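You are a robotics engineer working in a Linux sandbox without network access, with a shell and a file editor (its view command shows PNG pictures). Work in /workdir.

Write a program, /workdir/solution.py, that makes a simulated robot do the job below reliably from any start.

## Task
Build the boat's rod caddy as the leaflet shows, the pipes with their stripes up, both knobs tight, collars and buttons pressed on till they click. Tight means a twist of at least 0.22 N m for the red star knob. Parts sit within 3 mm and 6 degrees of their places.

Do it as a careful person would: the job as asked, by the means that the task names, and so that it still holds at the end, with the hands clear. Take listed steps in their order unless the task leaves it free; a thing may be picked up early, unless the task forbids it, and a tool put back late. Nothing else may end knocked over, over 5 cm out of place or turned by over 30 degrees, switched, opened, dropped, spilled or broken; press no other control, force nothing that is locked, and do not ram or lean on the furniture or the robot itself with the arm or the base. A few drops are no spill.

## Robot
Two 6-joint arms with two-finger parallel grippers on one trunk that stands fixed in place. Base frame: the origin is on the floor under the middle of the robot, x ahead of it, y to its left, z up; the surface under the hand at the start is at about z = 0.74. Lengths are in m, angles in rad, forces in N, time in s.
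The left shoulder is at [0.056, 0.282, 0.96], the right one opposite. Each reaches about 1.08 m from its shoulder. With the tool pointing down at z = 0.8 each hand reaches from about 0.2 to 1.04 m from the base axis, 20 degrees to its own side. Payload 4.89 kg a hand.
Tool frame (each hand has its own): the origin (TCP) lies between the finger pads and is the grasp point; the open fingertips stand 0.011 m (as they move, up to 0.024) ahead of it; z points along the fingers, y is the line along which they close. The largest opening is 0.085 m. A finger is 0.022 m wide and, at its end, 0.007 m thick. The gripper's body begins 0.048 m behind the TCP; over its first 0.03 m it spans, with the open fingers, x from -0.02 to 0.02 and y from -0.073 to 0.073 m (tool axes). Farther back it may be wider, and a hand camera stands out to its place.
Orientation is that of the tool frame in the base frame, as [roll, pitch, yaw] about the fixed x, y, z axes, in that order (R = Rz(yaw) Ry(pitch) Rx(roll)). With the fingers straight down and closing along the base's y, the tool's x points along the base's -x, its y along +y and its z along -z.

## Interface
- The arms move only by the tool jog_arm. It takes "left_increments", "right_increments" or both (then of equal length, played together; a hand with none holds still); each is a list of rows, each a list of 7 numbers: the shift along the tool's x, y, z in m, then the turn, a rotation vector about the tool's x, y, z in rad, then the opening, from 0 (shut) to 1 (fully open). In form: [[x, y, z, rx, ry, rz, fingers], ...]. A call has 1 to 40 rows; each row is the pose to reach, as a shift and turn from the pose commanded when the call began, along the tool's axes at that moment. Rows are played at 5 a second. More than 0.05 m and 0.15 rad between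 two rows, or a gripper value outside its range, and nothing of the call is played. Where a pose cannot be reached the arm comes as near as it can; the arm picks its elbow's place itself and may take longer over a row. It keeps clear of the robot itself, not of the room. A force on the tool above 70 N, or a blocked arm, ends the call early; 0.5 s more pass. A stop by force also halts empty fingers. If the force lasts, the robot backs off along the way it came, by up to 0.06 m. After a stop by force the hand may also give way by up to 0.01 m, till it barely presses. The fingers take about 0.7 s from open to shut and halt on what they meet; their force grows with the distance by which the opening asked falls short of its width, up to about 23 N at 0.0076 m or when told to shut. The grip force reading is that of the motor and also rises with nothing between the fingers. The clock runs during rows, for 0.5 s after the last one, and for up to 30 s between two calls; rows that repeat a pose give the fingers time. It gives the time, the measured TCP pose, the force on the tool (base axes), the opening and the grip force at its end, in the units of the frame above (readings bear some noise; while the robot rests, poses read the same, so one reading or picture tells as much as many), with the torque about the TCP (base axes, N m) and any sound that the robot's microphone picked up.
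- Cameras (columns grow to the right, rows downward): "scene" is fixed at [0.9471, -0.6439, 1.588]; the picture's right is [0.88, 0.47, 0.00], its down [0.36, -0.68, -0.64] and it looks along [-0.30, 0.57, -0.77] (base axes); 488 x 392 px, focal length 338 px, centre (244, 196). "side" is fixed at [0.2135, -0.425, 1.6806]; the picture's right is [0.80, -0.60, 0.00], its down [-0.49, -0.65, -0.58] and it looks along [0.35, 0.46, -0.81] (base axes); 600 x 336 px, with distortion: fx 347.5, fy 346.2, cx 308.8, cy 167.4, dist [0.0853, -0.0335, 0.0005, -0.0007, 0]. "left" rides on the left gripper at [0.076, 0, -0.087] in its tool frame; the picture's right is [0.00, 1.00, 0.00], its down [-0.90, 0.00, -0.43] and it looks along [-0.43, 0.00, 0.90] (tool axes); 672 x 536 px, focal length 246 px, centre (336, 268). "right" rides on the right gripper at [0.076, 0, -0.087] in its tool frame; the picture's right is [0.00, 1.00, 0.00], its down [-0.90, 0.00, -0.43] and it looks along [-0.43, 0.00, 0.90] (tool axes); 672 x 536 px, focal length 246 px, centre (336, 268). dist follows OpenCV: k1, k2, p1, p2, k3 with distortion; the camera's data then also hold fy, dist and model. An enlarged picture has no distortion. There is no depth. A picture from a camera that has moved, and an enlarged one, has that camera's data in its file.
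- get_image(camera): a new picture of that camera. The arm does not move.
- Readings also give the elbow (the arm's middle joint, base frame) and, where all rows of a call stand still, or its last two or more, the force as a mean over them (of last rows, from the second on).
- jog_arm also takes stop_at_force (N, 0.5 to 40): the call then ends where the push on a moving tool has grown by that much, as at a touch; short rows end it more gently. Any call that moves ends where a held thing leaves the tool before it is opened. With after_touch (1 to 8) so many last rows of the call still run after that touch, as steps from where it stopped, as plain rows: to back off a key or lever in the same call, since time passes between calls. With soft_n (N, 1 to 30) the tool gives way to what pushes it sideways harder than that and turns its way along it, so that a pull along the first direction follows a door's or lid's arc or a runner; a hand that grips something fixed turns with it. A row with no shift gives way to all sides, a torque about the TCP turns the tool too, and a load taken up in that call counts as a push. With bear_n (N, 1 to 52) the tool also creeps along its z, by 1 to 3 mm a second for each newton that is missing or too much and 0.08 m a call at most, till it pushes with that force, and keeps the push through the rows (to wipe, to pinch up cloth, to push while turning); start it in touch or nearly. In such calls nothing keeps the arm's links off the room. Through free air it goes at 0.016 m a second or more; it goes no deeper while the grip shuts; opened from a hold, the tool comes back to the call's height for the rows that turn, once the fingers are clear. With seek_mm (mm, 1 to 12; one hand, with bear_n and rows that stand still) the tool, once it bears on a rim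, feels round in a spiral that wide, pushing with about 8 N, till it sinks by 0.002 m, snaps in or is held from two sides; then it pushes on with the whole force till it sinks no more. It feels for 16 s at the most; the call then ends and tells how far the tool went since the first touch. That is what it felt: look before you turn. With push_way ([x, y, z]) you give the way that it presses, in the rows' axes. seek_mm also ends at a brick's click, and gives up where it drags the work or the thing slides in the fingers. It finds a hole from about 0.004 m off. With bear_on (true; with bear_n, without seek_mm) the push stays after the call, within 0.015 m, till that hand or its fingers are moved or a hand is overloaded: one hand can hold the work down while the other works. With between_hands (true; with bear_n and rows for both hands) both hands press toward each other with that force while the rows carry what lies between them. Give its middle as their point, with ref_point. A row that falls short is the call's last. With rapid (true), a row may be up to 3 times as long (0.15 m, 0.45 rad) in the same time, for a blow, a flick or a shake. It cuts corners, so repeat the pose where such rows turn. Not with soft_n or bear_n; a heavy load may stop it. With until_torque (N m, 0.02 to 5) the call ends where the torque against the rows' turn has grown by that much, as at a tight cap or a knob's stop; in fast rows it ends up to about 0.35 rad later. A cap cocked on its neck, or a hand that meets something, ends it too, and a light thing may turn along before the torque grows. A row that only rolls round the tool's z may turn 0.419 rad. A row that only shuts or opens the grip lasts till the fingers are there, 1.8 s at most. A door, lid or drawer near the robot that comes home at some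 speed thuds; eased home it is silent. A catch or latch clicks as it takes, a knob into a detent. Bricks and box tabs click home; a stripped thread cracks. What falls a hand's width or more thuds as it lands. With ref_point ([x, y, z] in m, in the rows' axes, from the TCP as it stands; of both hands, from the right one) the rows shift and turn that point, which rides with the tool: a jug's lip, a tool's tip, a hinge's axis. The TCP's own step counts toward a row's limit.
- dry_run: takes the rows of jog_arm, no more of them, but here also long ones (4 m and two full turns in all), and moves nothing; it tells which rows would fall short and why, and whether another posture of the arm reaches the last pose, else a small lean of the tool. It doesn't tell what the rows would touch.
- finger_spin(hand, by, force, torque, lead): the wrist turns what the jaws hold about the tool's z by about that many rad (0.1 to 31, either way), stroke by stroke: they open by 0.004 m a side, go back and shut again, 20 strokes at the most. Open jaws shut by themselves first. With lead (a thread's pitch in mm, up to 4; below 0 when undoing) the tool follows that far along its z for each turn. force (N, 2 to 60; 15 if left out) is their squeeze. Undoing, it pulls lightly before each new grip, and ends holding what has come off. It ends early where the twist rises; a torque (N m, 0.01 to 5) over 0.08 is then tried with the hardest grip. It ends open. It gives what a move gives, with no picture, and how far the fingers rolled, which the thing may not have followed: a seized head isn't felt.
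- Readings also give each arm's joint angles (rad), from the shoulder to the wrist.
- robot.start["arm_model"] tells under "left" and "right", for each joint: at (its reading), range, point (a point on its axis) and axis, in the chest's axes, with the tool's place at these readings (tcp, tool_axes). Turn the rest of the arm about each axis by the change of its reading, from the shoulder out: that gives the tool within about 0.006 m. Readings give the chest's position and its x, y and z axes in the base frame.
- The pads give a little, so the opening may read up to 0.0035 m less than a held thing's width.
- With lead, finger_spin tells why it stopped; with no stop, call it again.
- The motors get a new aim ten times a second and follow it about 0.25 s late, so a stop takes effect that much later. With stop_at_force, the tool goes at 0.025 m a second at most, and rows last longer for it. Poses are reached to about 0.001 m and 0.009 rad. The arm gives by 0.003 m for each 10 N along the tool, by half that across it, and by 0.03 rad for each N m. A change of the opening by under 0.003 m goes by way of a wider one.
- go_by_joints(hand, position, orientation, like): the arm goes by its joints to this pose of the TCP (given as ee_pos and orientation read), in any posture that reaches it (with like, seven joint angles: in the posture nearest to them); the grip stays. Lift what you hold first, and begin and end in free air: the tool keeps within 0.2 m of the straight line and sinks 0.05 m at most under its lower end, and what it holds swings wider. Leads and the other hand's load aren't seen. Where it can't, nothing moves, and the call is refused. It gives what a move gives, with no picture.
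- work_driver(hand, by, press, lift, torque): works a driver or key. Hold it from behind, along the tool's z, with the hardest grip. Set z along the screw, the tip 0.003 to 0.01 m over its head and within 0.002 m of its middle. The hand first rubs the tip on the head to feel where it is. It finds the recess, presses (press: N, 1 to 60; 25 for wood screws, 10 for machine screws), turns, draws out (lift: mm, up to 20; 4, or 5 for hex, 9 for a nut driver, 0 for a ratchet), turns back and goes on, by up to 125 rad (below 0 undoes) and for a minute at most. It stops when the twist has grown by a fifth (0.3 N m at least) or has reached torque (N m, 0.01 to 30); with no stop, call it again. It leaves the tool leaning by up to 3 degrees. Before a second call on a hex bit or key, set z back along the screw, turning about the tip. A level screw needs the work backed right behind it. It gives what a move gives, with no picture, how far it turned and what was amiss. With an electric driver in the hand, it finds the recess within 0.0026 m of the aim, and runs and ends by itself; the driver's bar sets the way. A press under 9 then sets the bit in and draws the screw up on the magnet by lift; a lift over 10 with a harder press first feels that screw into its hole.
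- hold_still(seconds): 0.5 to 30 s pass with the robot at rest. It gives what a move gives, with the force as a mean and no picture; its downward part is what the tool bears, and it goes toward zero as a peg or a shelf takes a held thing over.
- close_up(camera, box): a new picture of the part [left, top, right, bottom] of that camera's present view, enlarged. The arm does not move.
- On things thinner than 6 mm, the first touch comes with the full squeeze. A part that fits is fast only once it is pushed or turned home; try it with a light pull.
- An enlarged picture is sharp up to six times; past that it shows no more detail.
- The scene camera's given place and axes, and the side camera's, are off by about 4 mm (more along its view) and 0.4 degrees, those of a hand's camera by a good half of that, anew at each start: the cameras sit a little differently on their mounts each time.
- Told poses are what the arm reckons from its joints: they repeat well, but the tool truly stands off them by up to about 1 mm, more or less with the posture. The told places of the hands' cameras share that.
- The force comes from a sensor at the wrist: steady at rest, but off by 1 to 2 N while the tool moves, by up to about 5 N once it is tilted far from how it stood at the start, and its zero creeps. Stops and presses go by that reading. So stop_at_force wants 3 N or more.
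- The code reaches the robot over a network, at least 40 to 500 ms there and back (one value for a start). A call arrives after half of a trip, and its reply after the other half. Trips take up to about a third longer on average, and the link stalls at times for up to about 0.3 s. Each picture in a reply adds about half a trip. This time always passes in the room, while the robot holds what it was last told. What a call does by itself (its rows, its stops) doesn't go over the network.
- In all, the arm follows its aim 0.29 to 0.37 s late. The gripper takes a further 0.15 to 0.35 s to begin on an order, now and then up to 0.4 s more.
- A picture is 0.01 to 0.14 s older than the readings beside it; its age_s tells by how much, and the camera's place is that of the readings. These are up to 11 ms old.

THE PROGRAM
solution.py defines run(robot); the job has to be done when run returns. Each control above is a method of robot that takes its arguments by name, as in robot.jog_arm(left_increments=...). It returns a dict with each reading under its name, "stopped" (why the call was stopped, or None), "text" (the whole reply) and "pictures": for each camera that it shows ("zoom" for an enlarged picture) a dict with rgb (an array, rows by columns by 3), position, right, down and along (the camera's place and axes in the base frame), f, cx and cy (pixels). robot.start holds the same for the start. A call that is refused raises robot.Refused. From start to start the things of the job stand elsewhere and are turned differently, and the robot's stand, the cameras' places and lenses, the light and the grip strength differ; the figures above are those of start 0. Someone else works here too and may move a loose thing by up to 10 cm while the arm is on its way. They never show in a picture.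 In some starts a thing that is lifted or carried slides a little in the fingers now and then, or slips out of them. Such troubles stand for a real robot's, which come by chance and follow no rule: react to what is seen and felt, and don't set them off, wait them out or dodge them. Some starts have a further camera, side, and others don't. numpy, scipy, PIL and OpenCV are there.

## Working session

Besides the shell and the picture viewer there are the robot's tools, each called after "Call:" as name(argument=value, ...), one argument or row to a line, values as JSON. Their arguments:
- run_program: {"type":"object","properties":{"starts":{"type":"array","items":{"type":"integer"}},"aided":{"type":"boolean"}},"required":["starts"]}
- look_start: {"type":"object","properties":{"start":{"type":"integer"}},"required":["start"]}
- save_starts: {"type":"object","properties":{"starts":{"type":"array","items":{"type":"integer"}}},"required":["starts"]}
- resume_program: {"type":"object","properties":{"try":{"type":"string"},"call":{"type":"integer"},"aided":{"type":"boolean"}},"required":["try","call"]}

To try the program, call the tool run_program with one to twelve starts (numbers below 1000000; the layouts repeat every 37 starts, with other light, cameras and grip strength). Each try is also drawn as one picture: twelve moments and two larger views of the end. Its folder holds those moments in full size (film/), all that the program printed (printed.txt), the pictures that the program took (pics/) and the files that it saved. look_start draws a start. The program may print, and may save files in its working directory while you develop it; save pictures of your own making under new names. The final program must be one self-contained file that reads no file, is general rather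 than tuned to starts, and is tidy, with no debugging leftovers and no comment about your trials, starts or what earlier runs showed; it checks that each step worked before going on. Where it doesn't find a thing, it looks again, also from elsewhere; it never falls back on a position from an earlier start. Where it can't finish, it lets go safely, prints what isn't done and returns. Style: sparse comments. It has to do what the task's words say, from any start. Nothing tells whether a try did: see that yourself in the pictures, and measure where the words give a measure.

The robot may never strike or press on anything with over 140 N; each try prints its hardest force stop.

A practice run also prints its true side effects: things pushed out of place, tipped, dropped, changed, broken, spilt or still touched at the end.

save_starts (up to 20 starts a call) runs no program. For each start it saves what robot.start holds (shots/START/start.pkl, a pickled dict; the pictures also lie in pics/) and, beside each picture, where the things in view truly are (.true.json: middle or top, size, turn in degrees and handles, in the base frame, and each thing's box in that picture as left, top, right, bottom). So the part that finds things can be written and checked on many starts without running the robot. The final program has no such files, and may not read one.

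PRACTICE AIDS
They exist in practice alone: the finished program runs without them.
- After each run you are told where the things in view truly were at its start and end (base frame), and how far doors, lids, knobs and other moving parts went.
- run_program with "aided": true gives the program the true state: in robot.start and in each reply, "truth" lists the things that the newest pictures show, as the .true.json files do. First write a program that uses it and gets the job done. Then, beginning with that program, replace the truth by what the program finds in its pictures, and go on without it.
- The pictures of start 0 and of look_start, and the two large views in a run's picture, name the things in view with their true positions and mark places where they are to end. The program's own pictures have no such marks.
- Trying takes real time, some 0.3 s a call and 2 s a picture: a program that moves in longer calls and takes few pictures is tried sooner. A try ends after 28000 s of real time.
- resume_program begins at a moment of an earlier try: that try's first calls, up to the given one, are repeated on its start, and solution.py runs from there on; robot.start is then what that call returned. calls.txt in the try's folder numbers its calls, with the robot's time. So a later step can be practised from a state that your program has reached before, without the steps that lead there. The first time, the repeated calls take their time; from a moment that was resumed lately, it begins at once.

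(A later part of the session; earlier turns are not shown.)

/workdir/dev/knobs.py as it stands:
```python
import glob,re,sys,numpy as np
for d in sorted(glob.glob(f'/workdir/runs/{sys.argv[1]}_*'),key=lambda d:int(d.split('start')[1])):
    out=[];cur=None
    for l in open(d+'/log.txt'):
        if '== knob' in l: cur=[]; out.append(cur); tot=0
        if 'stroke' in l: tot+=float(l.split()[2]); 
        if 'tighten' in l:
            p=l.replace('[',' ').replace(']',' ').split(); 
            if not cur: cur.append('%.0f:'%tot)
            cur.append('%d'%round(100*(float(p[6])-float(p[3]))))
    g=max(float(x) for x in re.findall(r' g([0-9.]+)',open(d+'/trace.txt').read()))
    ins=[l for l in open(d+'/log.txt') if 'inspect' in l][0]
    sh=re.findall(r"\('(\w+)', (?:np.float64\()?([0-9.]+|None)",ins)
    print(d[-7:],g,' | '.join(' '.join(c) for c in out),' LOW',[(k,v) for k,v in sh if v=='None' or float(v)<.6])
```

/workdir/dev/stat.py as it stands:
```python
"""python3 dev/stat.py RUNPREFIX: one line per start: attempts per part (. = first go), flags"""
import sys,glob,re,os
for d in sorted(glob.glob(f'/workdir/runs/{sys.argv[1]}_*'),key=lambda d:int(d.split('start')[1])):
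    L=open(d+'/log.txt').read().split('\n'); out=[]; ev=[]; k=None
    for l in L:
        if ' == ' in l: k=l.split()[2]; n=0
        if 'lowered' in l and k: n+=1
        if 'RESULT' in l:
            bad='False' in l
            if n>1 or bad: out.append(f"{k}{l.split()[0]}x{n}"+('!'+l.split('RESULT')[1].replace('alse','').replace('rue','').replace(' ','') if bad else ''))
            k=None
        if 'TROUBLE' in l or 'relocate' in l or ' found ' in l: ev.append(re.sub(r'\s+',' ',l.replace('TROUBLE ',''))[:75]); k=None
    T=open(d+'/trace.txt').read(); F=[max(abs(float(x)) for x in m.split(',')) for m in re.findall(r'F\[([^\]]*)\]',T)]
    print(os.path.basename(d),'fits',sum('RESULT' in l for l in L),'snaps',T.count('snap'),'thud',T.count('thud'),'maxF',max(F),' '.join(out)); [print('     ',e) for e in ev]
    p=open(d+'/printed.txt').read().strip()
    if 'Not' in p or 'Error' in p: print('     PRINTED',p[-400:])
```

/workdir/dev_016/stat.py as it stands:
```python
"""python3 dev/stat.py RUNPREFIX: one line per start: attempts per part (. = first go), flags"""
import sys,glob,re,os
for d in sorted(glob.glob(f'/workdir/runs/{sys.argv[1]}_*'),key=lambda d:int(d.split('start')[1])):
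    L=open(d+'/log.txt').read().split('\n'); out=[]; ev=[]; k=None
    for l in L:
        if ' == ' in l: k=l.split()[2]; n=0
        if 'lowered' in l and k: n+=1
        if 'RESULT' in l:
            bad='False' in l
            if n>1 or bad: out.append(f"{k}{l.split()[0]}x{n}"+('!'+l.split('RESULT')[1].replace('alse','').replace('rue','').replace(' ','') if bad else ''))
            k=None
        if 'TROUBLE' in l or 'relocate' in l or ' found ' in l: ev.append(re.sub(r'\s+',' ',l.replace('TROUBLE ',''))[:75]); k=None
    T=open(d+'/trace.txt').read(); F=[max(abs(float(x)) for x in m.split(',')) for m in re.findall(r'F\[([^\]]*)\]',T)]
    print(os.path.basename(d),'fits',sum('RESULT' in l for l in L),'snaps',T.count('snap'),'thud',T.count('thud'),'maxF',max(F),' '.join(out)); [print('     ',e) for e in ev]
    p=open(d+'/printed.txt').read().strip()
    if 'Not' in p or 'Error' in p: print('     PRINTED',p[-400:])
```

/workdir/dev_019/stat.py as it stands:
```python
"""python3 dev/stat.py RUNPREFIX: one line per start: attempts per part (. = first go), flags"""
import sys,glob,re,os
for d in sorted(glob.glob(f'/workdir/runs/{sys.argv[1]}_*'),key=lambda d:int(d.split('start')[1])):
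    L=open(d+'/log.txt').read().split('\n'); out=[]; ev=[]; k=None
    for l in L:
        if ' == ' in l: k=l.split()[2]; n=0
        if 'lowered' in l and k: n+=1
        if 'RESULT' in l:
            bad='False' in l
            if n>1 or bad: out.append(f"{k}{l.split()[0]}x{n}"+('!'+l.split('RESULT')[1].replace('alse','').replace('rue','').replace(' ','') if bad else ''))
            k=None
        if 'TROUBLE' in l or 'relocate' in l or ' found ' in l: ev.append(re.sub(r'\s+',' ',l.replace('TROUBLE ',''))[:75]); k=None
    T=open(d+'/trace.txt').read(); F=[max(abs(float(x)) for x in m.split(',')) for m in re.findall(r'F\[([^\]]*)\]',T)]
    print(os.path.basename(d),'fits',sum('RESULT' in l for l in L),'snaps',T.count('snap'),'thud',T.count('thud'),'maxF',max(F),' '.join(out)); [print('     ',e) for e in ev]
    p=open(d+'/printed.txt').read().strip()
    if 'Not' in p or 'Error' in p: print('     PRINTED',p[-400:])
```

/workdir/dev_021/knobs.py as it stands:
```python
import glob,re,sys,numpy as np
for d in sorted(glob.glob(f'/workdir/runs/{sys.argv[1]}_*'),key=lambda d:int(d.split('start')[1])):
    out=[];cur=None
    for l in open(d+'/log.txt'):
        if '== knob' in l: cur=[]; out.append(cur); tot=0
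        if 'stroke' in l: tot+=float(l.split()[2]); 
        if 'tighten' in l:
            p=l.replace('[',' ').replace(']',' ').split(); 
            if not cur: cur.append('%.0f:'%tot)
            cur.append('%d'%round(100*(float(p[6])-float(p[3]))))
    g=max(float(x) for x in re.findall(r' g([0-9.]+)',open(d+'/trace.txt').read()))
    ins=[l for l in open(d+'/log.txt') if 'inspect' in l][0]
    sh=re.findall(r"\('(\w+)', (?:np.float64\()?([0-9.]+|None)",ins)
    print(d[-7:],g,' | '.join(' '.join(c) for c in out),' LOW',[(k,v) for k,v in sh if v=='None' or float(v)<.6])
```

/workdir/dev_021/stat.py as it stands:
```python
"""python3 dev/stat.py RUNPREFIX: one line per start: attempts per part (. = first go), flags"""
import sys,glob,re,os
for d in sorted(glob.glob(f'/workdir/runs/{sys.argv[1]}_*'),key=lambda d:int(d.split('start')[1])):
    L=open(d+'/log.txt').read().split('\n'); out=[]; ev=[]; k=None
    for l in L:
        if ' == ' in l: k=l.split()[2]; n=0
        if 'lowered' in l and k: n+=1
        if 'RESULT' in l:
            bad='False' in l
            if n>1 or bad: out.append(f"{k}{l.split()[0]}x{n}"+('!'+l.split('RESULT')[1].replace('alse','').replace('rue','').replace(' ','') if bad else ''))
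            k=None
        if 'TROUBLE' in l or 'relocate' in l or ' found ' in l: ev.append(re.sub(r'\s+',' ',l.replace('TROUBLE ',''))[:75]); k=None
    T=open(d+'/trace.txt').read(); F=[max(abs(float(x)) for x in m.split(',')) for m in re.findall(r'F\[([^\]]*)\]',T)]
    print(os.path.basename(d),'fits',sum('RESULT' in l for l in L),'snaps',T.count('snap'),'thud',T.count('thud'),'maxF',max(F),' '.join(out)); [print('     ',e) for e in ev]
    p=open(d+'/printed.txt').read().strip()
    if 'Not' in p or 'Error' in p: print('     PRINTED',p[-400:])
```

```bash
cd /workdir; python3 dev/stat.py 021; python3 dev/knobs.py 021; tail -40 runs/021_start52/log.txt | cut -c1-220; tail -30 runs/021_start52/trace.txt | cut -c1-260
```

```text
021_start14 fits 19 snaps 6 thud 0 maxF 16.8 button#86x2
      #449 the collar left the fingers
021_start41 fits 19 snaps 6 thud 0 maxF 25.6 button#69x2
      #409 the collar left the fingers
021_start43 fits 19 snaps 6 thud 0 maxF 25.9 
      #121 relocate cup 1.0 1.0 [ 1.05 -0.08] [0.71 0.18] right 3.451
      #269 relocate knob 1.0 1.0 [ 0.93 -0.12] [ 0.74 -0.14] right 0.983
021_start44 fits 19 snaps 6 thud 0 maxF 22.4 
      #45 moved
      #64 moved
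      #99 moved
      #118 moved
      #424 the lure left the fingers
     PRINTED Not done: pipe at +125 mm
021_start45 fits 19 snaps 6 thud 0 maxF 25.9 
021_start46 fits 19 snaps 6 thud 0 maxF 21.2 
021_start47 fits 19 snaps 6 thud 0 maxF 24.9 
      #194 moved
021_start48 fits 19 snaps 6 thud 2 maxF 22.7 
      #155 relocate post 1.0 1.0 [1.01 0.05] [0.81 0.47] left 2.0051
      #279 the knob left the fingers
      #288 relocate knob 1.0 1.0 [0.74 0.32] [0.71 0.31] left 2.3272
      #377 the sheath left the fingers
      #386 relocate sheath 0.1 1.0 [ 0.8 -0.15] [ 0.74 -0.17] left 2.438
      #508 the collar left the fingers
      #517 relocate collar 0.1 1.0 [0.75 0.42] [0.71 0.47] left 3.1804
021_start49 fits 20 snaps 6 thud 0 maxF 24.5 button#58x1!FF
      #58 the button is not home
      #67 relocate button 0.3 0.3 [0.65 0.17] [ 0.74 -0.11] left 8.0786
      #82 relocate button 0.3 1.0 [ 0.74 -0.11] [ 0.74 -0.11] right 2.8668
021_start51 fits 19 snaps 6 thud 0 maxF 7.8 sheath#339x2
021_start52 fits 3 snaps 3 thud 0 maxF 19.5 
      #90 the cup is not well in the fingers
      #99 relocate cup -1.0 -0.0 [ 0.71 -0.04] [ 0.79 -0.27] right 4.613
      #101 the right arm was stopped on its way
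      #110 relocate cup -1.0 -0.0 [ 0.71 -0.04] [ 0.7 -0.05] right 3.722
      #111 the right arm was stopped on its way
      #120 relocate cup -1.0 -0.0 [ 0.71 -0.04] [ 0.7 -0.05] left 3.812
      #122 the left arm was stopped on its way
      #131 relocate cup -1.0 -0.0 [ 0.71 -0.04] [ 0.79 -0.27] right 4.3812
      #133 the right arm was stopped on its way
      #142 relocate cup -1.0 -0.0 [ 0.71 -0.04] [ 0.79 -0.27] right 4.5635
      #143 the right arm was stopped on its way
      #152 relocate cup -1.0 -0.0 [ 0.71 -0.04] [ 0.7 -0.05] right 3.75
      #153 the right arm was stopped on its way
     PRINTED Stopped: the right arm was stopped on its way
While clearing away: the right arm finds no free way
Not done: cup at +125 mm, cup at +50 mm, cup at -25 mm, post at +200 mm, post at -200 mm, yoke at +0 mm, knob at +200 mm, knob at -200 mm, sheath at -80 mm, lure at -135 mm, pipe at +125 mm, pipe at +50 mm, pipe at -25 mm, collar at +125 mm, collar at +50 mm, collar at -25 mm
021_start53 fits 19 snaps 6 thud 0 maxF 25.7 
      #261 moved
start14 33.4 38: 13 17 23 29 39 | 38: 7 12 16 18 23 27 39  LOW [('cup', 'None'), ('cup', 'None'), ('cup', 'None'), ('lure', '0.58'), ('pipe', 'None'), ('pipe', 'None')]
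start41 32.8 38: 20 17 34 | 38: 21 32 38  LOW [('cup', 'None'), ('cup', 'None'), ('cup', 'None'), ('pipe', 'None'), ('pipe', 'None')]
start43 42.6 38: 21 20 33 | 38: 7 13 16 20 25 42  LOW [('cup', 'None'), ('cup', 'None'), ('cup', 'None'), ('pipe', 'None'), ('pipe', 'None')]
start44 34.4 38: 6 5 13 19 15 23 33 | 38: 24 33  LOW [('cup', 'None'), ('cup', 'None'), ('cup', 'None'), ('pipe', 'None'), ('pipe', '0.16'), ('pipe', 'None')]
start45 40.6 38: 7 15 15 24 24 13 31 46 | 38: 8 15 15 19 31 14 35  LOW [('cup', 'None'), ('cup', 'None'), ('cup', 'None'), ('pipe', 'None'), ('pipe', 'None')]
start46 22.7 38: 15 19 25 28 25 14 35 | 38: 10 15 18 20 30 22 28 37  LOW [('cup', 'None'), ('cup', 'None'), ('cup', 'None'), ('lure', '0.38'), ('pipe', 'None'), ('pipe', 'None')]
start47 41.2  | 38: 13 18 21 19 40 | 38: 9 13 16 20 25 39  LOW [('cup', 'None'), ('cup', 'None'), ('cup', 'None'), ('pipe', 'None'), ('pipe', 'None')]
start48 28.5 38: 16 24 34 |  | 38: 26 22 11 33  LOW [('cup', 'None'), ('cup', 'None'), ('cup', 'None'), ('pipe', 'None'), ('pipe', 'None')]
start49 42.7 38: 26 27 45 | 38: 22 30 30 38  LOW [('cup', 'None'), ('cup', 'None'), ('cup', 'None'), ('pipe', 'None'), ('pipe', 'None')]
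start51 45.5 38: 7 12 22 21 28 33 | 38: 18 19 33  LOW [('cup', 'None'), ('cup', 'None'), ('cup', 'None'), ('pipe', 'None')]
#83    seated q=0.94 d=[ 0.65 -0.08 -0.28]
#83    RESULT True True
#83 checkpoint t 195.4
#83 == cup 125 left cost 1.53 [ 0.69  0.05  0.78 -0.26 -0.    0.  ] [ 0.52 -0.    0.  ]
#87    support cup 1.0 [41.4 24.2 -1. ]
#87    above q=0.82 d=[-0.28 -0.12  0.    0.    0.    0.  ]
#90    gripped 0.0 18.5 [-0.56  0.04 -0.26 -1.59  2.   -0.21]
#90 TROUBLE the cup is not well in the fingers
#99    caddy q=0.93 d=[ 0.37 -0.11  0.2   0.    0.    0.46]
#99 gone cup [0.7  0.05 0.74]
#99    best_of 22 [('cup', np.float64(0.98), [0.708, -0.037, 0.74], np.float64(-1.0))] next [0.77 0.53]
#99 lacking {}
#99 checkpoint t 226.7
#99 relocate cup -1.0 -0.0 [ 0.71 -0.04] [ 0.79 -0.27] right 4.613
#101 TROUBLE the right arm was stopped on its way
#110    caddy q=0.95 d=[-0.16 -0.89  0.34  0.    0.    1.66]
#110 lacking {}
#110 checkpoint t 254.1
#110 relocate cup -1.0 -0.0 [ 0.71 -0.04] [ 0.7  -0.05] right 3.722
#111 TROUBLE the right arm was stopped on its way
#120    caddy q=0.92 d=[ 0.13 -0.25  0.36  0.    0.   -0.42]
#120 lacking {}
#120 checkpoint t 277.4
#120 relocate cup -1.0 -0.0 [ 0.71 -0.04] [ 0.7  -0.05] left 3.812
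#122 TROUBLE the left arm was stopped on its way
#131    caddy q=0.93 d=[-0.    1.15  0.09  0.    0.   -1.82]
#131 lacking {}
#131 checkpoint t 305.1
#131 relocate cup -1.0 -0.0 [ 0.71 -0.04] [ 0.79 -0.27] right 4.3812
#133 TROUBLE the right arm was stopped on its way
#142    caddy q=0.93 d=[-0.15 -0.8   0.56  0.    0.    1.63]
#142 lacking {}
#142 checkpoint t 331.0
#142 relocate cup -1.0 -0.0 [ 0.71 -0.04] [ 0.79 -0.27] right 4.5635
#143 TROUBLE the right arm was stopped on its way
#152    caddy q=0.9 d=[ 0.24 -0.08  0.46  0.    0.    0.17]
#152 lacking {}
#152 checkpoint t 354.2
#152 relocate cup -1.0 -0.0 [ 0.71 -0.04] [ 0.7  -0.05] right 3.75
#153 TROUBLE the right arm was stopped on its way
128 t302.2 jog_arm l  n9 [ -0.42 239.4   -0.62  -0.     0.     0.    85.  ] -> [ 720.1  380.3 1170.2] F[0.5, -0.8, -0.6] M[0.11, 0.06, 0.02] w0.0848 g0.1 
129 tNone close_up l {'camera': 'left'} 
130 t305.1 jog_arm l  n9 [  0.98 239.7    0.    -0.     0.    -0.    85.  ] -> [ 719.   619.5 1170.7] F[0.6, 0.0, 0.2] M[0.01, 0.09, 0.01] w0.0848 g0.1 
131 tNone close_up l {'camera': 'left'} 
132 t310.4 jog_arm l  n10 [269.91 -38.23  -5.95   0.01   0.1    0.    85.  ] -> [ 449.6  580.9 1150.3] F[0.4, -0.5, -0.6] M[0.09, 0.07, 0.01] w0.0848 g0.0 
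133 t315.6 jog_arm r  n23 [-245.69  552.11  195.26    1.26    0.52   -2.07   62.4 ] -> [683.3 -54.8 977.9] F[-1.0, 2.7, 1.1] M[-0.13, 0.05, -0.04] w0.0624 g0.0 
134 t316.7 jog_arm r  n2 [ 0.   0.   0.  -0.  -0.  -0.  62.4] -> [683.3 -55.2 978.3] F[-0.9, 3.0, 1.1] M[-0.17, 0.07, -0.08] w0.0624 g0.0 
135 t318.0 jog_arm r  n3 [ 69.07   0.23 -40.36  -0.     0.     0.    62.4 ] -> [ 682.8  -55.5 1058.7] F[-0.6, 3.0, 0.7] M[-0.19, 0.07, -0.11] w0.0624 g0.2 
136 tNone close_up r {'camera': 'right'} 
137 t325.6 jog_arm r  n30 [  69.96  -88.09 -101.18   -1.05   -0.61    2.06   85.  ] -> [ 720.1   40.6 1169.7] F[-1.3, 0.3, -0.6] M[-0.03, -0.2, -0.01] w0.0852 g0.1 
138 tNone close_up r {'camera': 'right'} 
139 t328.3 jog_arm r  n8 [   0.39 -200.6    -0.02   -0.      0.      0.     85.  ] -> [ 719.5 -160.5 1170.7] F[-1.1, 0.7, -0.4] M[-0.1, -0.15, 0.0] w0.0852 g0.1 
140 tNone close_up r {'camera': 'right'} 
141 t331.0 jog_arm r  n8 [  -0.51 -219.5     0.89   -0.      0.     -0.     85.  ] -> [ 719.3 -379.5 1169.2] F[-0.5, 0.7, -0.7] M[-0.09, -0.08, 0.0] w0.0852 g0.0 
142 tNone close_up r {'camera': 'right'} 
143 t338.9 jog_arm r  n23 [ 45.18 352.97 210.72   1.17   0.56  -2.14  62.4 ] -> [696.6 -43.6 980. ] F[-0.6, 2.7, 1.2] M[-0.11, 0.1, -0.09] w0.0624 g0.1 
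144 t340.0 jog_arm r  n2 [ 0.   0.  -0.   0.  -0.  -0.  62.4] -> [696.7 -43.9 980.1] F[-0.5, 2.9, 1.6] M[-0.1, 0.12, -0.12] w0.0624 g0.0 
145 t341.4 jog_arm r  n3 [ 69.07   0.02 -40.36   0.     0.    -0.    62.4 ] -> [ 696.6  -44.4 1060.4] F[-0.7, 3.3, 0.5] M[-0.24, 0.03, -0.13] w0.0624 g0.0 
146 tNone close_up r {'camera': 'right'} 
147 t348.6 jog_arm r  n28 [ 68.56 -70.84 -99.82  -1.05  -0.6    2.07  85.  ] -> [ 720.1   40.2 1170.2] F[-1.2, 0.6, -0.5] M[-0.1, -0.19, -0.02] w0.0852 g0.1 
148 tNone close_up r {'camera': 'right'} 
149 t351.3 jog_arm r  n8 [  -0.2  -200.2    -0.5     0.      0.01   -0.     85.  ] -> [ 719.7 -160.5 1170.1] F[-0.6, 1.1, 0.0] M[-0.16, -0.08, -0.01] w0.0852 g0.0 
150 tNone close_up r {'camera': 'right'} 
151 t354.2 jog_arm r  n8 [   0.06 -219.5     0.88   -0.     -0.      0.     85.  ] -> [ 719.8 -379.8 1170. ] F[-0.9, 0.9, -0.4] M[-0.13, -0.12, -0.01] w0.0852 g0.1 
152 tNone close_up r {'camera': 'right'} 
153 t362.6 jog_arm r  n23 [ 43.48 353.44 211.55   1.17   0.57  -2.13  62.4 ] -> [698.4 -41.8 980. ] F[-0.9, 2.9, 1.1] M[-0.14, 0.05, -0.07] w0.0624 g0.1 
154 t363.7 jog_arm r  n2 [ 0.   0.  -0.  -0.  -0.   0.  62.4] -> [698.4 -42.1 979.8] F[-0.9, 2.8, 1.3] M[-0.1, 0.08, -0.08] w0.0624 g0.1 
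155 t365.0 jog_arm r  n3 [ 69.19   0.02 -40.15  -0.    -0.     0.    62.4 ] -> [ 698.4  -42.5 1059.6] F[-0.6, 3.1, 0.4] M[-0.23, 0.04, -0.13] w0.0624 g0.0 
156 t371.2 jog_arm r  n25 [-46.38 -38.47 -60.71  -1.05  -0.61   2.06  85.  ] -> [ 681.    40.2 1050.6] F[-0.9, -0.3, -0.7] M[0.04, -0.14, 0.0] w0.0852 g0.0 
157 tNone close_up r {'camera': 'right'} Traceback (most recent call last):
  File "/workdir/dev/knobs.py", line 12, in <module>
    ins=[l for l in open(d+'/log.txt') if 'inspect' in l][0]
        ~~~~~~~~~~~~~~~~~~~~~~~~~~~~~~~~~~~~~~~~~~~~~~~~~^^^
IndexError: list index out of range
```

```bash
cd /workdir; cat dev/nt.py; sed -n 85,104p runs/021_start52/trace.txt | cut -c1-250; sed -n 99,102p runs/021_start52/calls.txt | cut -c1-400; ls runs/021_start52
```

```text
exec(open('/workdir/dev/dv.py').read())
import json
from PIL import Image
def notes(run): return pickle.load(open(f'/workdir/runs/{run}/notes.pkl','rb'))
def pics(run):
    c=sorted(glob.glob(f'/workdir/runs/{run}/pics/*zoom*.png'),key=lambda f:int(os.path.basename(f).split('_')[0]))
    calls=[int(l.split()[0]) for l in open(f'/workdir/runs/{run}/calls.txt') if 'close_up' in l]
    return dict(zip(calls[-len(c):],c))
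def nview(run,e,table=None):
    rgb=np.array(Image.open(pics(run)[e['n']]).convert('RGB')); c=e['cam']
    v=View(dict(rgb=rgb,position=c[:3,3],right=c[:3,0],down=c[:3,1],along=c[:3,2],f=e['f'],cx=e['centre'][0]+.5,cy=e['centre'][1]+.5),e['tool'],e['opening']); v.raw=rgb
    if table is not None: v.name_colours(table)
    return v,[Thing(*t) for t in e['things']]
def raw(run,n,gam=0.7): return (255*(np.array(Image.open(pics(run)[n]).convert('RGB'))/255.)**gam).astype(np.uint8)
def save(ims,name,cols=3):
    h=max(i.shape[0] for i in ims); w=max(i.shape[1] for i in ims); rows=-(-len(ims)//cols)
    o=np.zeros((rows*h,min(cols,len(ims))*w,3),np.uint8)
    for k,i in enumerate(ims): o[k//cols*h:k//cols*h+i.shape[0],k%cols*w:k%cols*w+i.shape[1]]=i
    Image.fromarray(o).save(f'/workdir/{name}')
import re
CAM=frame((0.076,0,-0.087),Rotation.from_matrix(np.array([[0,1,0],[-0.9,0,-0.4347],[-0.4347,0,0.9]]).T).as_matrix())
def state(run,n=None):
    ns=sorted(int(f.split('_')[-1][:-4]) for f in glob.glob(f'/workdir/runs/{run}/state_*.pkl'))
    n=max([k for k in ns if n is None or k<=n] or ns[:1]); return pickle.load(open(f'/workdir/runs/{run}/state_{n}.pkl','rb'))
def tview(run,n):
    st=state(run); f=pics(run)[n]; j=json.load(open(f.replace('.png','.json'))); j['rgb']=np.array(Image.open(f).convert('RGB'))
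    tr=[l for l in open(f'/workdir/runs/{run}/trace.txt') if int(l.split()[0])<=n]; a=0 if 'left' in tr[-1] else 1
    w=[float(re.search(r' w([0-9.]+)',l)[1]) for l in tr if ' jog_arm '+'lr'[a] in l][-1]
    v=View(j,np.eye(4),w,st['arms'][a][2]); v.tool=v.told@np.linalg.inv(CAM); v.raw=j['rgb']; v.name_colours(st['arms'][a][3]); v.n=n; return v
def things_at(run,n): return [Thing(*t) for t in [e for e in notes(run) if e['n']<=n][-1]['things']]
class Fake:
    start={h+k:v for h in('left','right') for k,v in(('_ee_pos',[.5,0,1]),('_orientation',[3.14,0,3.14]),('_grip_width',.085))}
say=note=lambda *a,**k:0
def job_at(run,n):
    st=state(run,n); job=Job(Fake()); job.things=[Thing(*t) for t in st['things']]; job.table=st['table']; job.busy=job.arms[st['busy']]
    job.fitted={Slot(*k):job.things[i] for k,i in st['fitted'].items()}; return job
def survey_views(run):
    n0=int([l for l in open(f'/workdir/runs/{run}/log.txt') if 'mounts' in l][0].split()[0][1:])
    return [tview(run,n) for n in sorted(pics(run)) if n<=n0]
for _k in list(SHAPES): SHAPES['x'+_k]=SHAPES[_k]
85 tNone close_up l {'camera': 'left'} 
86 t206.5 jog_arm l {'stop_at_force': 6} n27 [  0.    0.  130.    0.    0.    0.   62.2] -> [694.7  51.4 824.5] F[-0.1, 0.3, 0.2] M[-0.04, -0.01, 0.01] w0.0624 g0.0 
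87 tNone close_up l {'camera': 'left'} 
88 t208.5 jog_arm l  n2 [ 0.27  0.04 -0.5   0.   -0.    0.   62.2 ] -> [694.7  51.4 824.6] F[0.0, 0.4, 0.6] M[-0.05, 0.0, 0.02] w0.0624 g0.1 
89 t211.5 jog_arm l {'stop_at_force': 6} n11 [ 0.    0.   49.26  0.    0.   -0.   62.2 ] -> [694.9  51.4 775.9] F[0.3, -0.3, 0.3] M[0.04, 0.05, 0.01] w0.062 g0.0 
90 t213.4 jog_arm l  n2 [ 0.  0.  0.  0.  0. -0.  0.] -> [695.   51.4 776. ] F[0.2, 0.0, 0.0] M[0.01, 0.05, 0.01] w0.0 g18.5 
91 t215.0 jog_arm l  n2 [ 0.  0.  0.  0.  0.  0. 12.] -> [694.9  51.4 775.9] F[0.0, 0.1, 0.0] M[-0.01, 0.01, 0.01] w0.012 g0.1 
92 t216.3 jog_arm l  n3 [  0.16   0.13 -80.     0.     0.     0.    12.  ] -> [694.7  51.4 855.7] F[0.8, -0.5, -0.9] M[0.07, 0.14, 0.0] w0.012 g0.0 
93 tNone close_up l {'camera': 'left'} 
94 t220.8 jog_arm l  n13 [  -2.15   92.63 -314.15   -0.01   -0.1    -0.26   85.  ] -> [ 719.2  140.4 1170. ] F[0.0, -0.5, 0.0] M[0.08, 0.0, 0.02] w0.0848 g0.0 
95 tNone close_up l {'camera': 'left'} 
96 t223.8 jog_arm l  n9 [ -0.42 239.6   -0.34  -0.     0.    -0.    85.  ] -> [ 719.5  380.2 1170. ] F[0.6, -0.5, -0.5] M[0.07, 0.08, 0.02] w0.0848 g0.0 
97 tNone close_up l {'camera': 'left'} 
98 t226.7 jog_arm l  n9 [ -1.83 239.79   0.57   0.     0.     0.01  85.  ] -> [ 720.7  620.1 1170.1] F[0.0, -0.7, 0.0] M[0.12, 0.01, 0.02] w0.0848 g0.0 
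99 tNone close_up l {'camera': 'left'} 
100 t233.6 jog_arm l  n10 [271.26 -41.08  -4.78  -0.     0.09  -0.    85.  ] -> [ 450.4  579.  1148.7] F[1.3, -0.1, -0.1] M[0.04, 0.19, 0.0] w0.0848 g0.0 
101 t238.8 jog_arm r  n23 [-249.48  552.52  193.02    1.26    0.52   -2.06   62.4 ] -> [686.9 -53.5 980.6] F[-1.0, 2.3, 1.3] M[-0.08, 0.07, -0.02] w0.0624 g0.2 
102 t239.9 jog_arm r  n2 [ 0.  -0.  -0.   0.  -0.   0.  62.4] -> [686.9 -53.8 980.9] F[-0.9, 3.0, 0.9] M[-0.17, 0.06, -0.08] w0.0624 g0.1 
103 t241.3 jog_arm r  n3 [ 69.19  -0.14 -40.15   0.    -0.    -0.    62.4 ] -> [ 687.   -54.1 1060.9] F[-0.6, 2.8, 0.8] M[-0.16, 0.06, -0.08] w0.0624 g0.0 
104 tNone close_up r {'camera': 'right'} 
99 226.8 s close_up
100 233.6 s jog_arm
101 238.8 s jog_arm
102 239.9 s jog_arm
calls.txt
film
film.png
log.txt
notes.pkl
pics
printed.txt
solution.py
state_110.pkl
state_120.pkl
state_131.pkl
state_142.pkl
state_152.pkl
state_26.pkl
state_46.pkl
state_64.pkl
state_83.pkl
state_99.pkl
trace.txt
```

```bash
cd /workdir; cat dev/c_find.py
```

```text
# ---------------------------------------------------------------- finding things

PITCH = 0.004
AREA = np.stack(np.meshgrid(np.arange(0.36, 1.36, PITCH), np.arange(-0.62, 0.92, PITCH), indexing='ij'), -1)
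BORNE_OUT, LIKELY, CLEAR, BEYOND_DOUBT = 0.35, 0.52, 0.6, 0.85
COUNTS = {'base': 1, 'yoke': 1, 'leaflet': 1, 'pipe': 3, 'sheath': 1, 'lure': 1, 'cup': 3, 'collar': 3,
          'post': 2, 'knob': 2, 'button': 3}
# How far a part leans when it lies on its side.
LYING = {'button': 1.38, 'cup': 1.571, 'post': 1.571, 'knob': -1.571, 'sheath': 1.51, 'lure': 1.49,
         'pipe': 1.571, 'collar': 1.44}


def resting(kind, lean, level=TABLE, roll=0.0):
    """The pose of a thing that rests at the origin, turned about its axis and then leant over."""
    turn = Rotation.from_euler('zy', [roll, lean]).as_matrix()
    points = SHAPES[kind].points @ turn.T
    middle = (points.min(0) + points.max(0)) / 2 if lean else np.zeros(3)
    return frame((-middle[0], -middle[1], level - points[:, 2].min()), turn)


def standing(kind, level=TABLE):
    widest, lean = (0.6, -1.03) if kind == 'leaflet' else (np.pi / 2, 0)
    step = {'base': 0.04, 'yoke': 0.04, 'leaflet': 0.04, 'sheath': 0.26}.get(kind, np.pi)
    return [upright(0, 0, 0, yaw) @ resting(kind, lean, level) for yaw in np.arange(-widest, widest, step)]


def lying(kind, level=TABLE):
    return [upright(0, 0, 0, yaw) @ resting(kind, LYING[kind], level, roll)
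            for yaw in np.arange(0, np.pi, 0.175) for roll in ((0, np.pi / 2) if kind == 'sheath' else (0,))]


def footing(thing):
    """The upright frame under a thing's middle."""
    x, y, _ = apply(thing.pose, np.array([0, 0, thing.shape.height / 2]))
    return upright(x, y, thing.points()[:, 2].min(), heading(thing.pose))


def present_rest(thing):
    """The pose of the thing resting at the origin in the way that it rests now."""
    return shifted(np.linalg.inv(footing(thing)) @ thing.pose, UP * TABLE)


def stands(thing):
    return thing.pose[2, 2] > 0.7


def lies(thing):
    return abs(thing.pose[2, 2]) <= 0.7


class Census:
    """What colours several views show at each place over the table, where nothing known is in the way."""

    def __init__(self, views, known):
        self.views, self.layers = views, {}
        self.pictures = [view.colours.copy() for view in views]
        for view, picture in zip(views, self.pictures):
            for shape, pose in [(view.hand, view.tool)] + [(thing.shape, thing.pose) for thing in known]:
                for solid in shape.solids:
                    points = apply(pose, solid)
                    if ((points - view.eye) @ view.camera[:3, 2]).min() > 0.005:
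                        outline = cv2.convexHull(view.project(points).astype(np.int32))
                        cv2.fillConvexPoly(picture, outline, numbered(['any']))

    def counts(self, z):
        level = round((z - TABLE) / 0.006)
        if level not in self.layers:
            counts = np.zeros((len(COLOURS) + 2, AREA[..., 0].size), np.int16)
            points = np.c_[AREA.reshape(-1, 2), np.full(counts.shape[1], TABLE + 0.006 * level)]
            for view, picture in zip(self.views, self.pictures):
                pixels = view.project(points)
                shown = np.flatnonzero(view.inside(pixels))
                column, row = pixels[shown].round().astype(int).T
                counts[picture[row, column], shown] += 1
                counts[-2, shown] += view.edgy[row, column] & (picture[row, column] < len(COLOURS))
            counts[-1] = counts[:-2].sum(0)
            self.layers[level] = counts.reshape(-1, *AREA.shape[:2])
        return self.layers[level]

    def cover(self, colours, points):
        """For each place, how much of the points, moved there, lies on one of the colours."""
        wanted = numbered([*colours, 'any'])
        total = sum(np.roll(self.counts(z)[wanted], (-round(x / PITCH), -round(y / PITCH)), (1, 2))
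                    for x, y, z in points)
        return total[:-1].sum(0) / (total[-1] + 0.3 * len(points))

    def table(self):
        """How far inside the table's edge each place lies."""
        wood = (self.cover(['table'], [(0, 0, TABLE)]) > 0.55).astype(np.uint8)
        wood = cv2.morphologyEx(wood, cv2.MORPH_OPEN, np.ones((5, 5), np.uint8))
        outlines = cv2.findContours(wood, cv2.RETR_EXTERNAL, cv2.CHAIN_APPROX_SIMPLE)[0]
        top = cv2.fillConvexPoly(0 * wood, cv2.convexHull(max(outlines, key=cv2.contourArea)), 1)
        return (cv2.distanceTransform(top, cv2.DIST_L2, 5) - cv2.distanceTransform(1 - top, cv2.DIST_L2, 5)) * PITCH

    def places(self, kind, rests, area, ground='table'):
        """The poses within an area, best first, at which a thing's colour stands out from the ground around it."""
        shape, scores = SHAPES[kind], []
        colours = [colour for colour in shape.colours if colour != ground] or shape.colours
        for pose in rests:
            points, skin = apply(pose, shape.points), apply(pose, shape.skin)
            tall = shape.outlined and np.ptp(points[:, 2]) > 0.06
            tiers = np.array_split(skin[np.argsort(skin[:, 2], kind='stable')], 3 if tall else 1)
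            score = np.prod([self.cover(colours, tier) for tier in tiers], 0) ** (3 / len(tiers))
            if shape.outlined and shape.lines:
                rim = apply(pose, np.vstack(shape.lines[:2]))
                score *= self.cover(['edge'], rim[::len(rim) // 20 + 1]) ** 3
            halo = layers(around(points, 0.01, 0.03), [points[:, 2].min()])
            scores.append(score * (0.05 + self.cover([ground, 'shade'], halo)))
        border = 0.08 * min(shape.height, np.ptp(points[:, 2])) - 0.005
        best, rest = np.max(scores, 0) * (area > border), np.argmax(scores, 0)
        while best.max() > 0.001:
            at = np.unravel_index(np.argmax(best), best.shape)
            yield shifted(rests[rest[at]], [*AREA[at], 0])
            best[np.linalg.norm(AREA - AREA[at], axis=2) < 0.028] = 0


def track(views, thing, others, within=0.006, visible=0.1):
    """Fits a resting thing afresh. Returns how well the pictures bear it out, from 0 to 1."""
    far, turn = (within, within / 6), {'knob': (0.63, 0.09), 'sheath': (0.2, 0.05)}.get(thing.kind)
    if lies(thing) or thing.shape.radius > 0.1:
        swing = within / max(thing.shape.radius, thing.shape.height / 2)
        turn = swing, swing / 4
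    search(views, [thing], others, footing(thing), grid(far, far, yaw=turn))
    pivot = shifted(footing(thing), UP * np.ptp(thing.points()[:, 2]) / 2)
    tilt = 0.1 if lies(thing) and thing.kind in LYING else 0
    edges = refine(views, [thing], others, pivot, (0.003, 0.003, 0, 0, tilt, 0.05 if turn else 0))
    return edges * min(1, 0.2 + (colour_share(views, thing, others, visible) or 0))


def overlaps(thing, others):
    inner = apply(thing.pose, thing.shape.skin)
    for other in others:
        local = apply(np.linalg.inv(other.pose), inner)
        inside = [(local @ planes[:, :3].T + planes[:, 3]).max(1) < 0 for planes in other.shape.planes]
        if np.any(inside, 0).mean() > 0.05:
            return True
    return False


def turned_over(thing):
    """The thing with its two ends swapped."""
    if lies(thing) or thing.kind not in LYING:
        return Thing(thing.kind, move_about(footing(thing), np.r_[0, 0, 0, 0, 0, np.pi]) @ thing.pose)
    return Thing(thing.kind, footing(thing) @ resting(thing.kind, np.pi * stands(thing), 0))


def evidence(views, thing, others, within=0.006):
    """Like `track` in the views that show most of the thing, making up for what a distant view loses of fine rims."""
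    others = [other for other in others if other is not thing]
    best = sorted(views, key=lambda view: -len(view.edges(thing, others)[0]))[:6]
    quality = track(best, thing, others, within, 0.5) * (1.25 if thing.kind in ('cup', 'collar', 'button') else 1)
    return quality * (1 if stands(thing) or thing.kind not in LYING else 0.85)


def trials(views, kind, poses, known):
    """For each pose, how well a thing fits near it, and that thing."""
    for pose in itertools.islice(poses, 16):
        things = [Thing(kind, pose)]
        if kind in ('base', 'yoke') or lies(things[0]) and kind in LYING:
            things.append(turned_over(things[0]))
        for thing in things:
            if not overlaps(thing, known):
                quality = evidence(views, thing, known, 0.01)
                if not overlaps(thing, known):
                    yield quality, thing


def best_of(candidates, count, least=BORNE_OUT):
    """The likeliest things that leave each other room. Takes no more candidates once these are beyond doubt."""
    tried, found = [], []
    for candidate in candidates:
        tried.append(candidate)
        found = []
        for quality, thing in sorted(tried, key=lambda trial: -trial[0]):
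            if quality > least and len(found) < count and not overlaps(thing, [other for _, other in found]):
                found.append((quality, thing))
        if len(found) == count and found[-1][0] > BEYOND_DOUBT:
            break
    DEBUG(found, tried) #DBG
    return [thing for _, thing in found]


def on_table(views, table, kind, known):
    """Candidates for a thing that stands on the table; a tall one may have the leaflet behind it."""
    yield from trials(views, kind, Census(views, known).places(kind, standing(kind), table), known)
    if kind in LYING and SHAPES[kind].height > 0.06:
        census = Census(views, [thing for thing in known if thing.kind != 'leaflet'])
        yield from trials(views, kind, itertools.islice(census.places(kind, standing(kind), table), 8), known)


def fallen(views, table, kind, known):
    """Candidates for a part that has fallen, on the table or on one of the boards."""
    for board in [None] + [thing for thing in known if thing.kind in ('base', 'yoke')]:
        level, area, ground = TABLE, np.minimum(table, 1.13 - np.linalg.norm(AREA, axis=2)), 'table'
        if board:
            plate, local = board.shape.solids[0], (AREA - board.pose[:2, 3]) @ board.pose[:2, :2]
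            level, ground = apply(board.pose, plate)[:, 2].max(), 'pale'
            area = np.all(abs(local) < plate.max(0)[:2], 2) - 0.5
        census = Census(views, [thing for thing in known if thing is not board])
        groups = [standing(kind, level)] if board else []
        if kind in LYING:
            groups += [lying(kind, level), [turned_over(Thing(kind, pose)).pose for pose in standing(kind, level)]]
        for rests in groups:
            yield from trials(views, kind, itertools.islice(census.places(kind, rests, area, ground), 6), known)


def rests_otherwise(view, thing, others):
    """The thing resting in another way, if a close view bears that out better."""
    others, kind = [other for other in others if other is not thing], thing.kind

    def support(guess):
        return (track([view], guess, others) - 0.5) * len(view.edges(guess, others)[0])

    own, guesses = support(thing), [turned_over(thing)]
    if thing.shape.height < 0.04 and track([view], thing, others) < BEYOND_DOUBT:
        rests = standing(kind, 0) + lying(kind, 0)[::2]
        guesses = [Thing(kind, footing(thing) @ rest) for rest in rests]
        guesses += [turned_over(guess) for guess in guesses]
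        guesses = [guess for guess in guesses if guess.pose[:3, 2] @ thing.pose[:3, 2] < 0.97]
    supports = [support(guess) for guess in guesses]
    DEBUG2(thing, [own, max(supports), guesses[np.argmax(supports)].pose[2, 2]]) #DBG
    return guesses[np.argmax(supports)] if max(supports) > max(own + 7, 0) else None


def changed(view, things, loose, table):
    """Whether a loose thing has left its place in the view, or one that is not known stands near the hand."""
    for thing in loose:
        share = colour_share([view], thing, things, 0.35 if thing.kind == 'pipe' else 0.1)
        if share is not None and share < 0.2:
            return True
    near = (np.linalg.norm(AREA - view.tool[:2, 3], axis=2) < 0.17) & (table > 0.015)
    points = np.c_[AREA[near], np.full(near.sum(), TABLE)]
    colours = np.zeros(near.shape, np.uint8)
    colours[near] = view.colours_at(points) * view.sees(points, things, 4 * MM)
    return any(cv2.erode(np.isin(colours, numbered(names.split())).astype(np.uint8), np.ones((size, size))).any()
               for names, size in (('pale black', 4), ('blue green yellow orange red', 2)))


def calibrate(arms_views, boards):
    """Fits how the cameras sit on the hands, together with the boards' places. Returns the mounts."""
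    starts = [board.pose for board in boards]
    count = 6 * len(arms_views)
    spread = np.r_[np.tile([0.002] * 3 + [0.004] * 3, len(arms_views)), np.tile([0.01, 0.01, 0.05], len(boards))]

    def arrange(x):
        for views, mount in zip(arms_views, (x * spread)[:count].reshape(-1, 6)):
            for view in views:
                view.remount(mount)
        for board, start, (a, b, turn) in zip(boards, starts, (x * spread)[count:].reshape(-1, 3)):
            board.pose = nudged(start, np.r_[a, b, 0, 0, 0, turn])

    x = np.zeros(len(spread))
    for reach in (6, 4, 3, 2, 1.5):
        matches = [(view, board, np.linalg.inv(board.pose), match_edges(view, [board], boards, reach))
                   for views in arms_views for view in views for board in boards]

        def residuals(x):
            arrange(x)
            errors = np.concatenate([misfit(view, match, board.pose @ back) for view, board, back, match in matches])
            return np.r_[softened(errors, reach / 3), x]

        x = least_squares(residuals, x, max_nfev=6).x
        arrange(x)
    return (x * spread)[:count].reshape(-1, 6)
```

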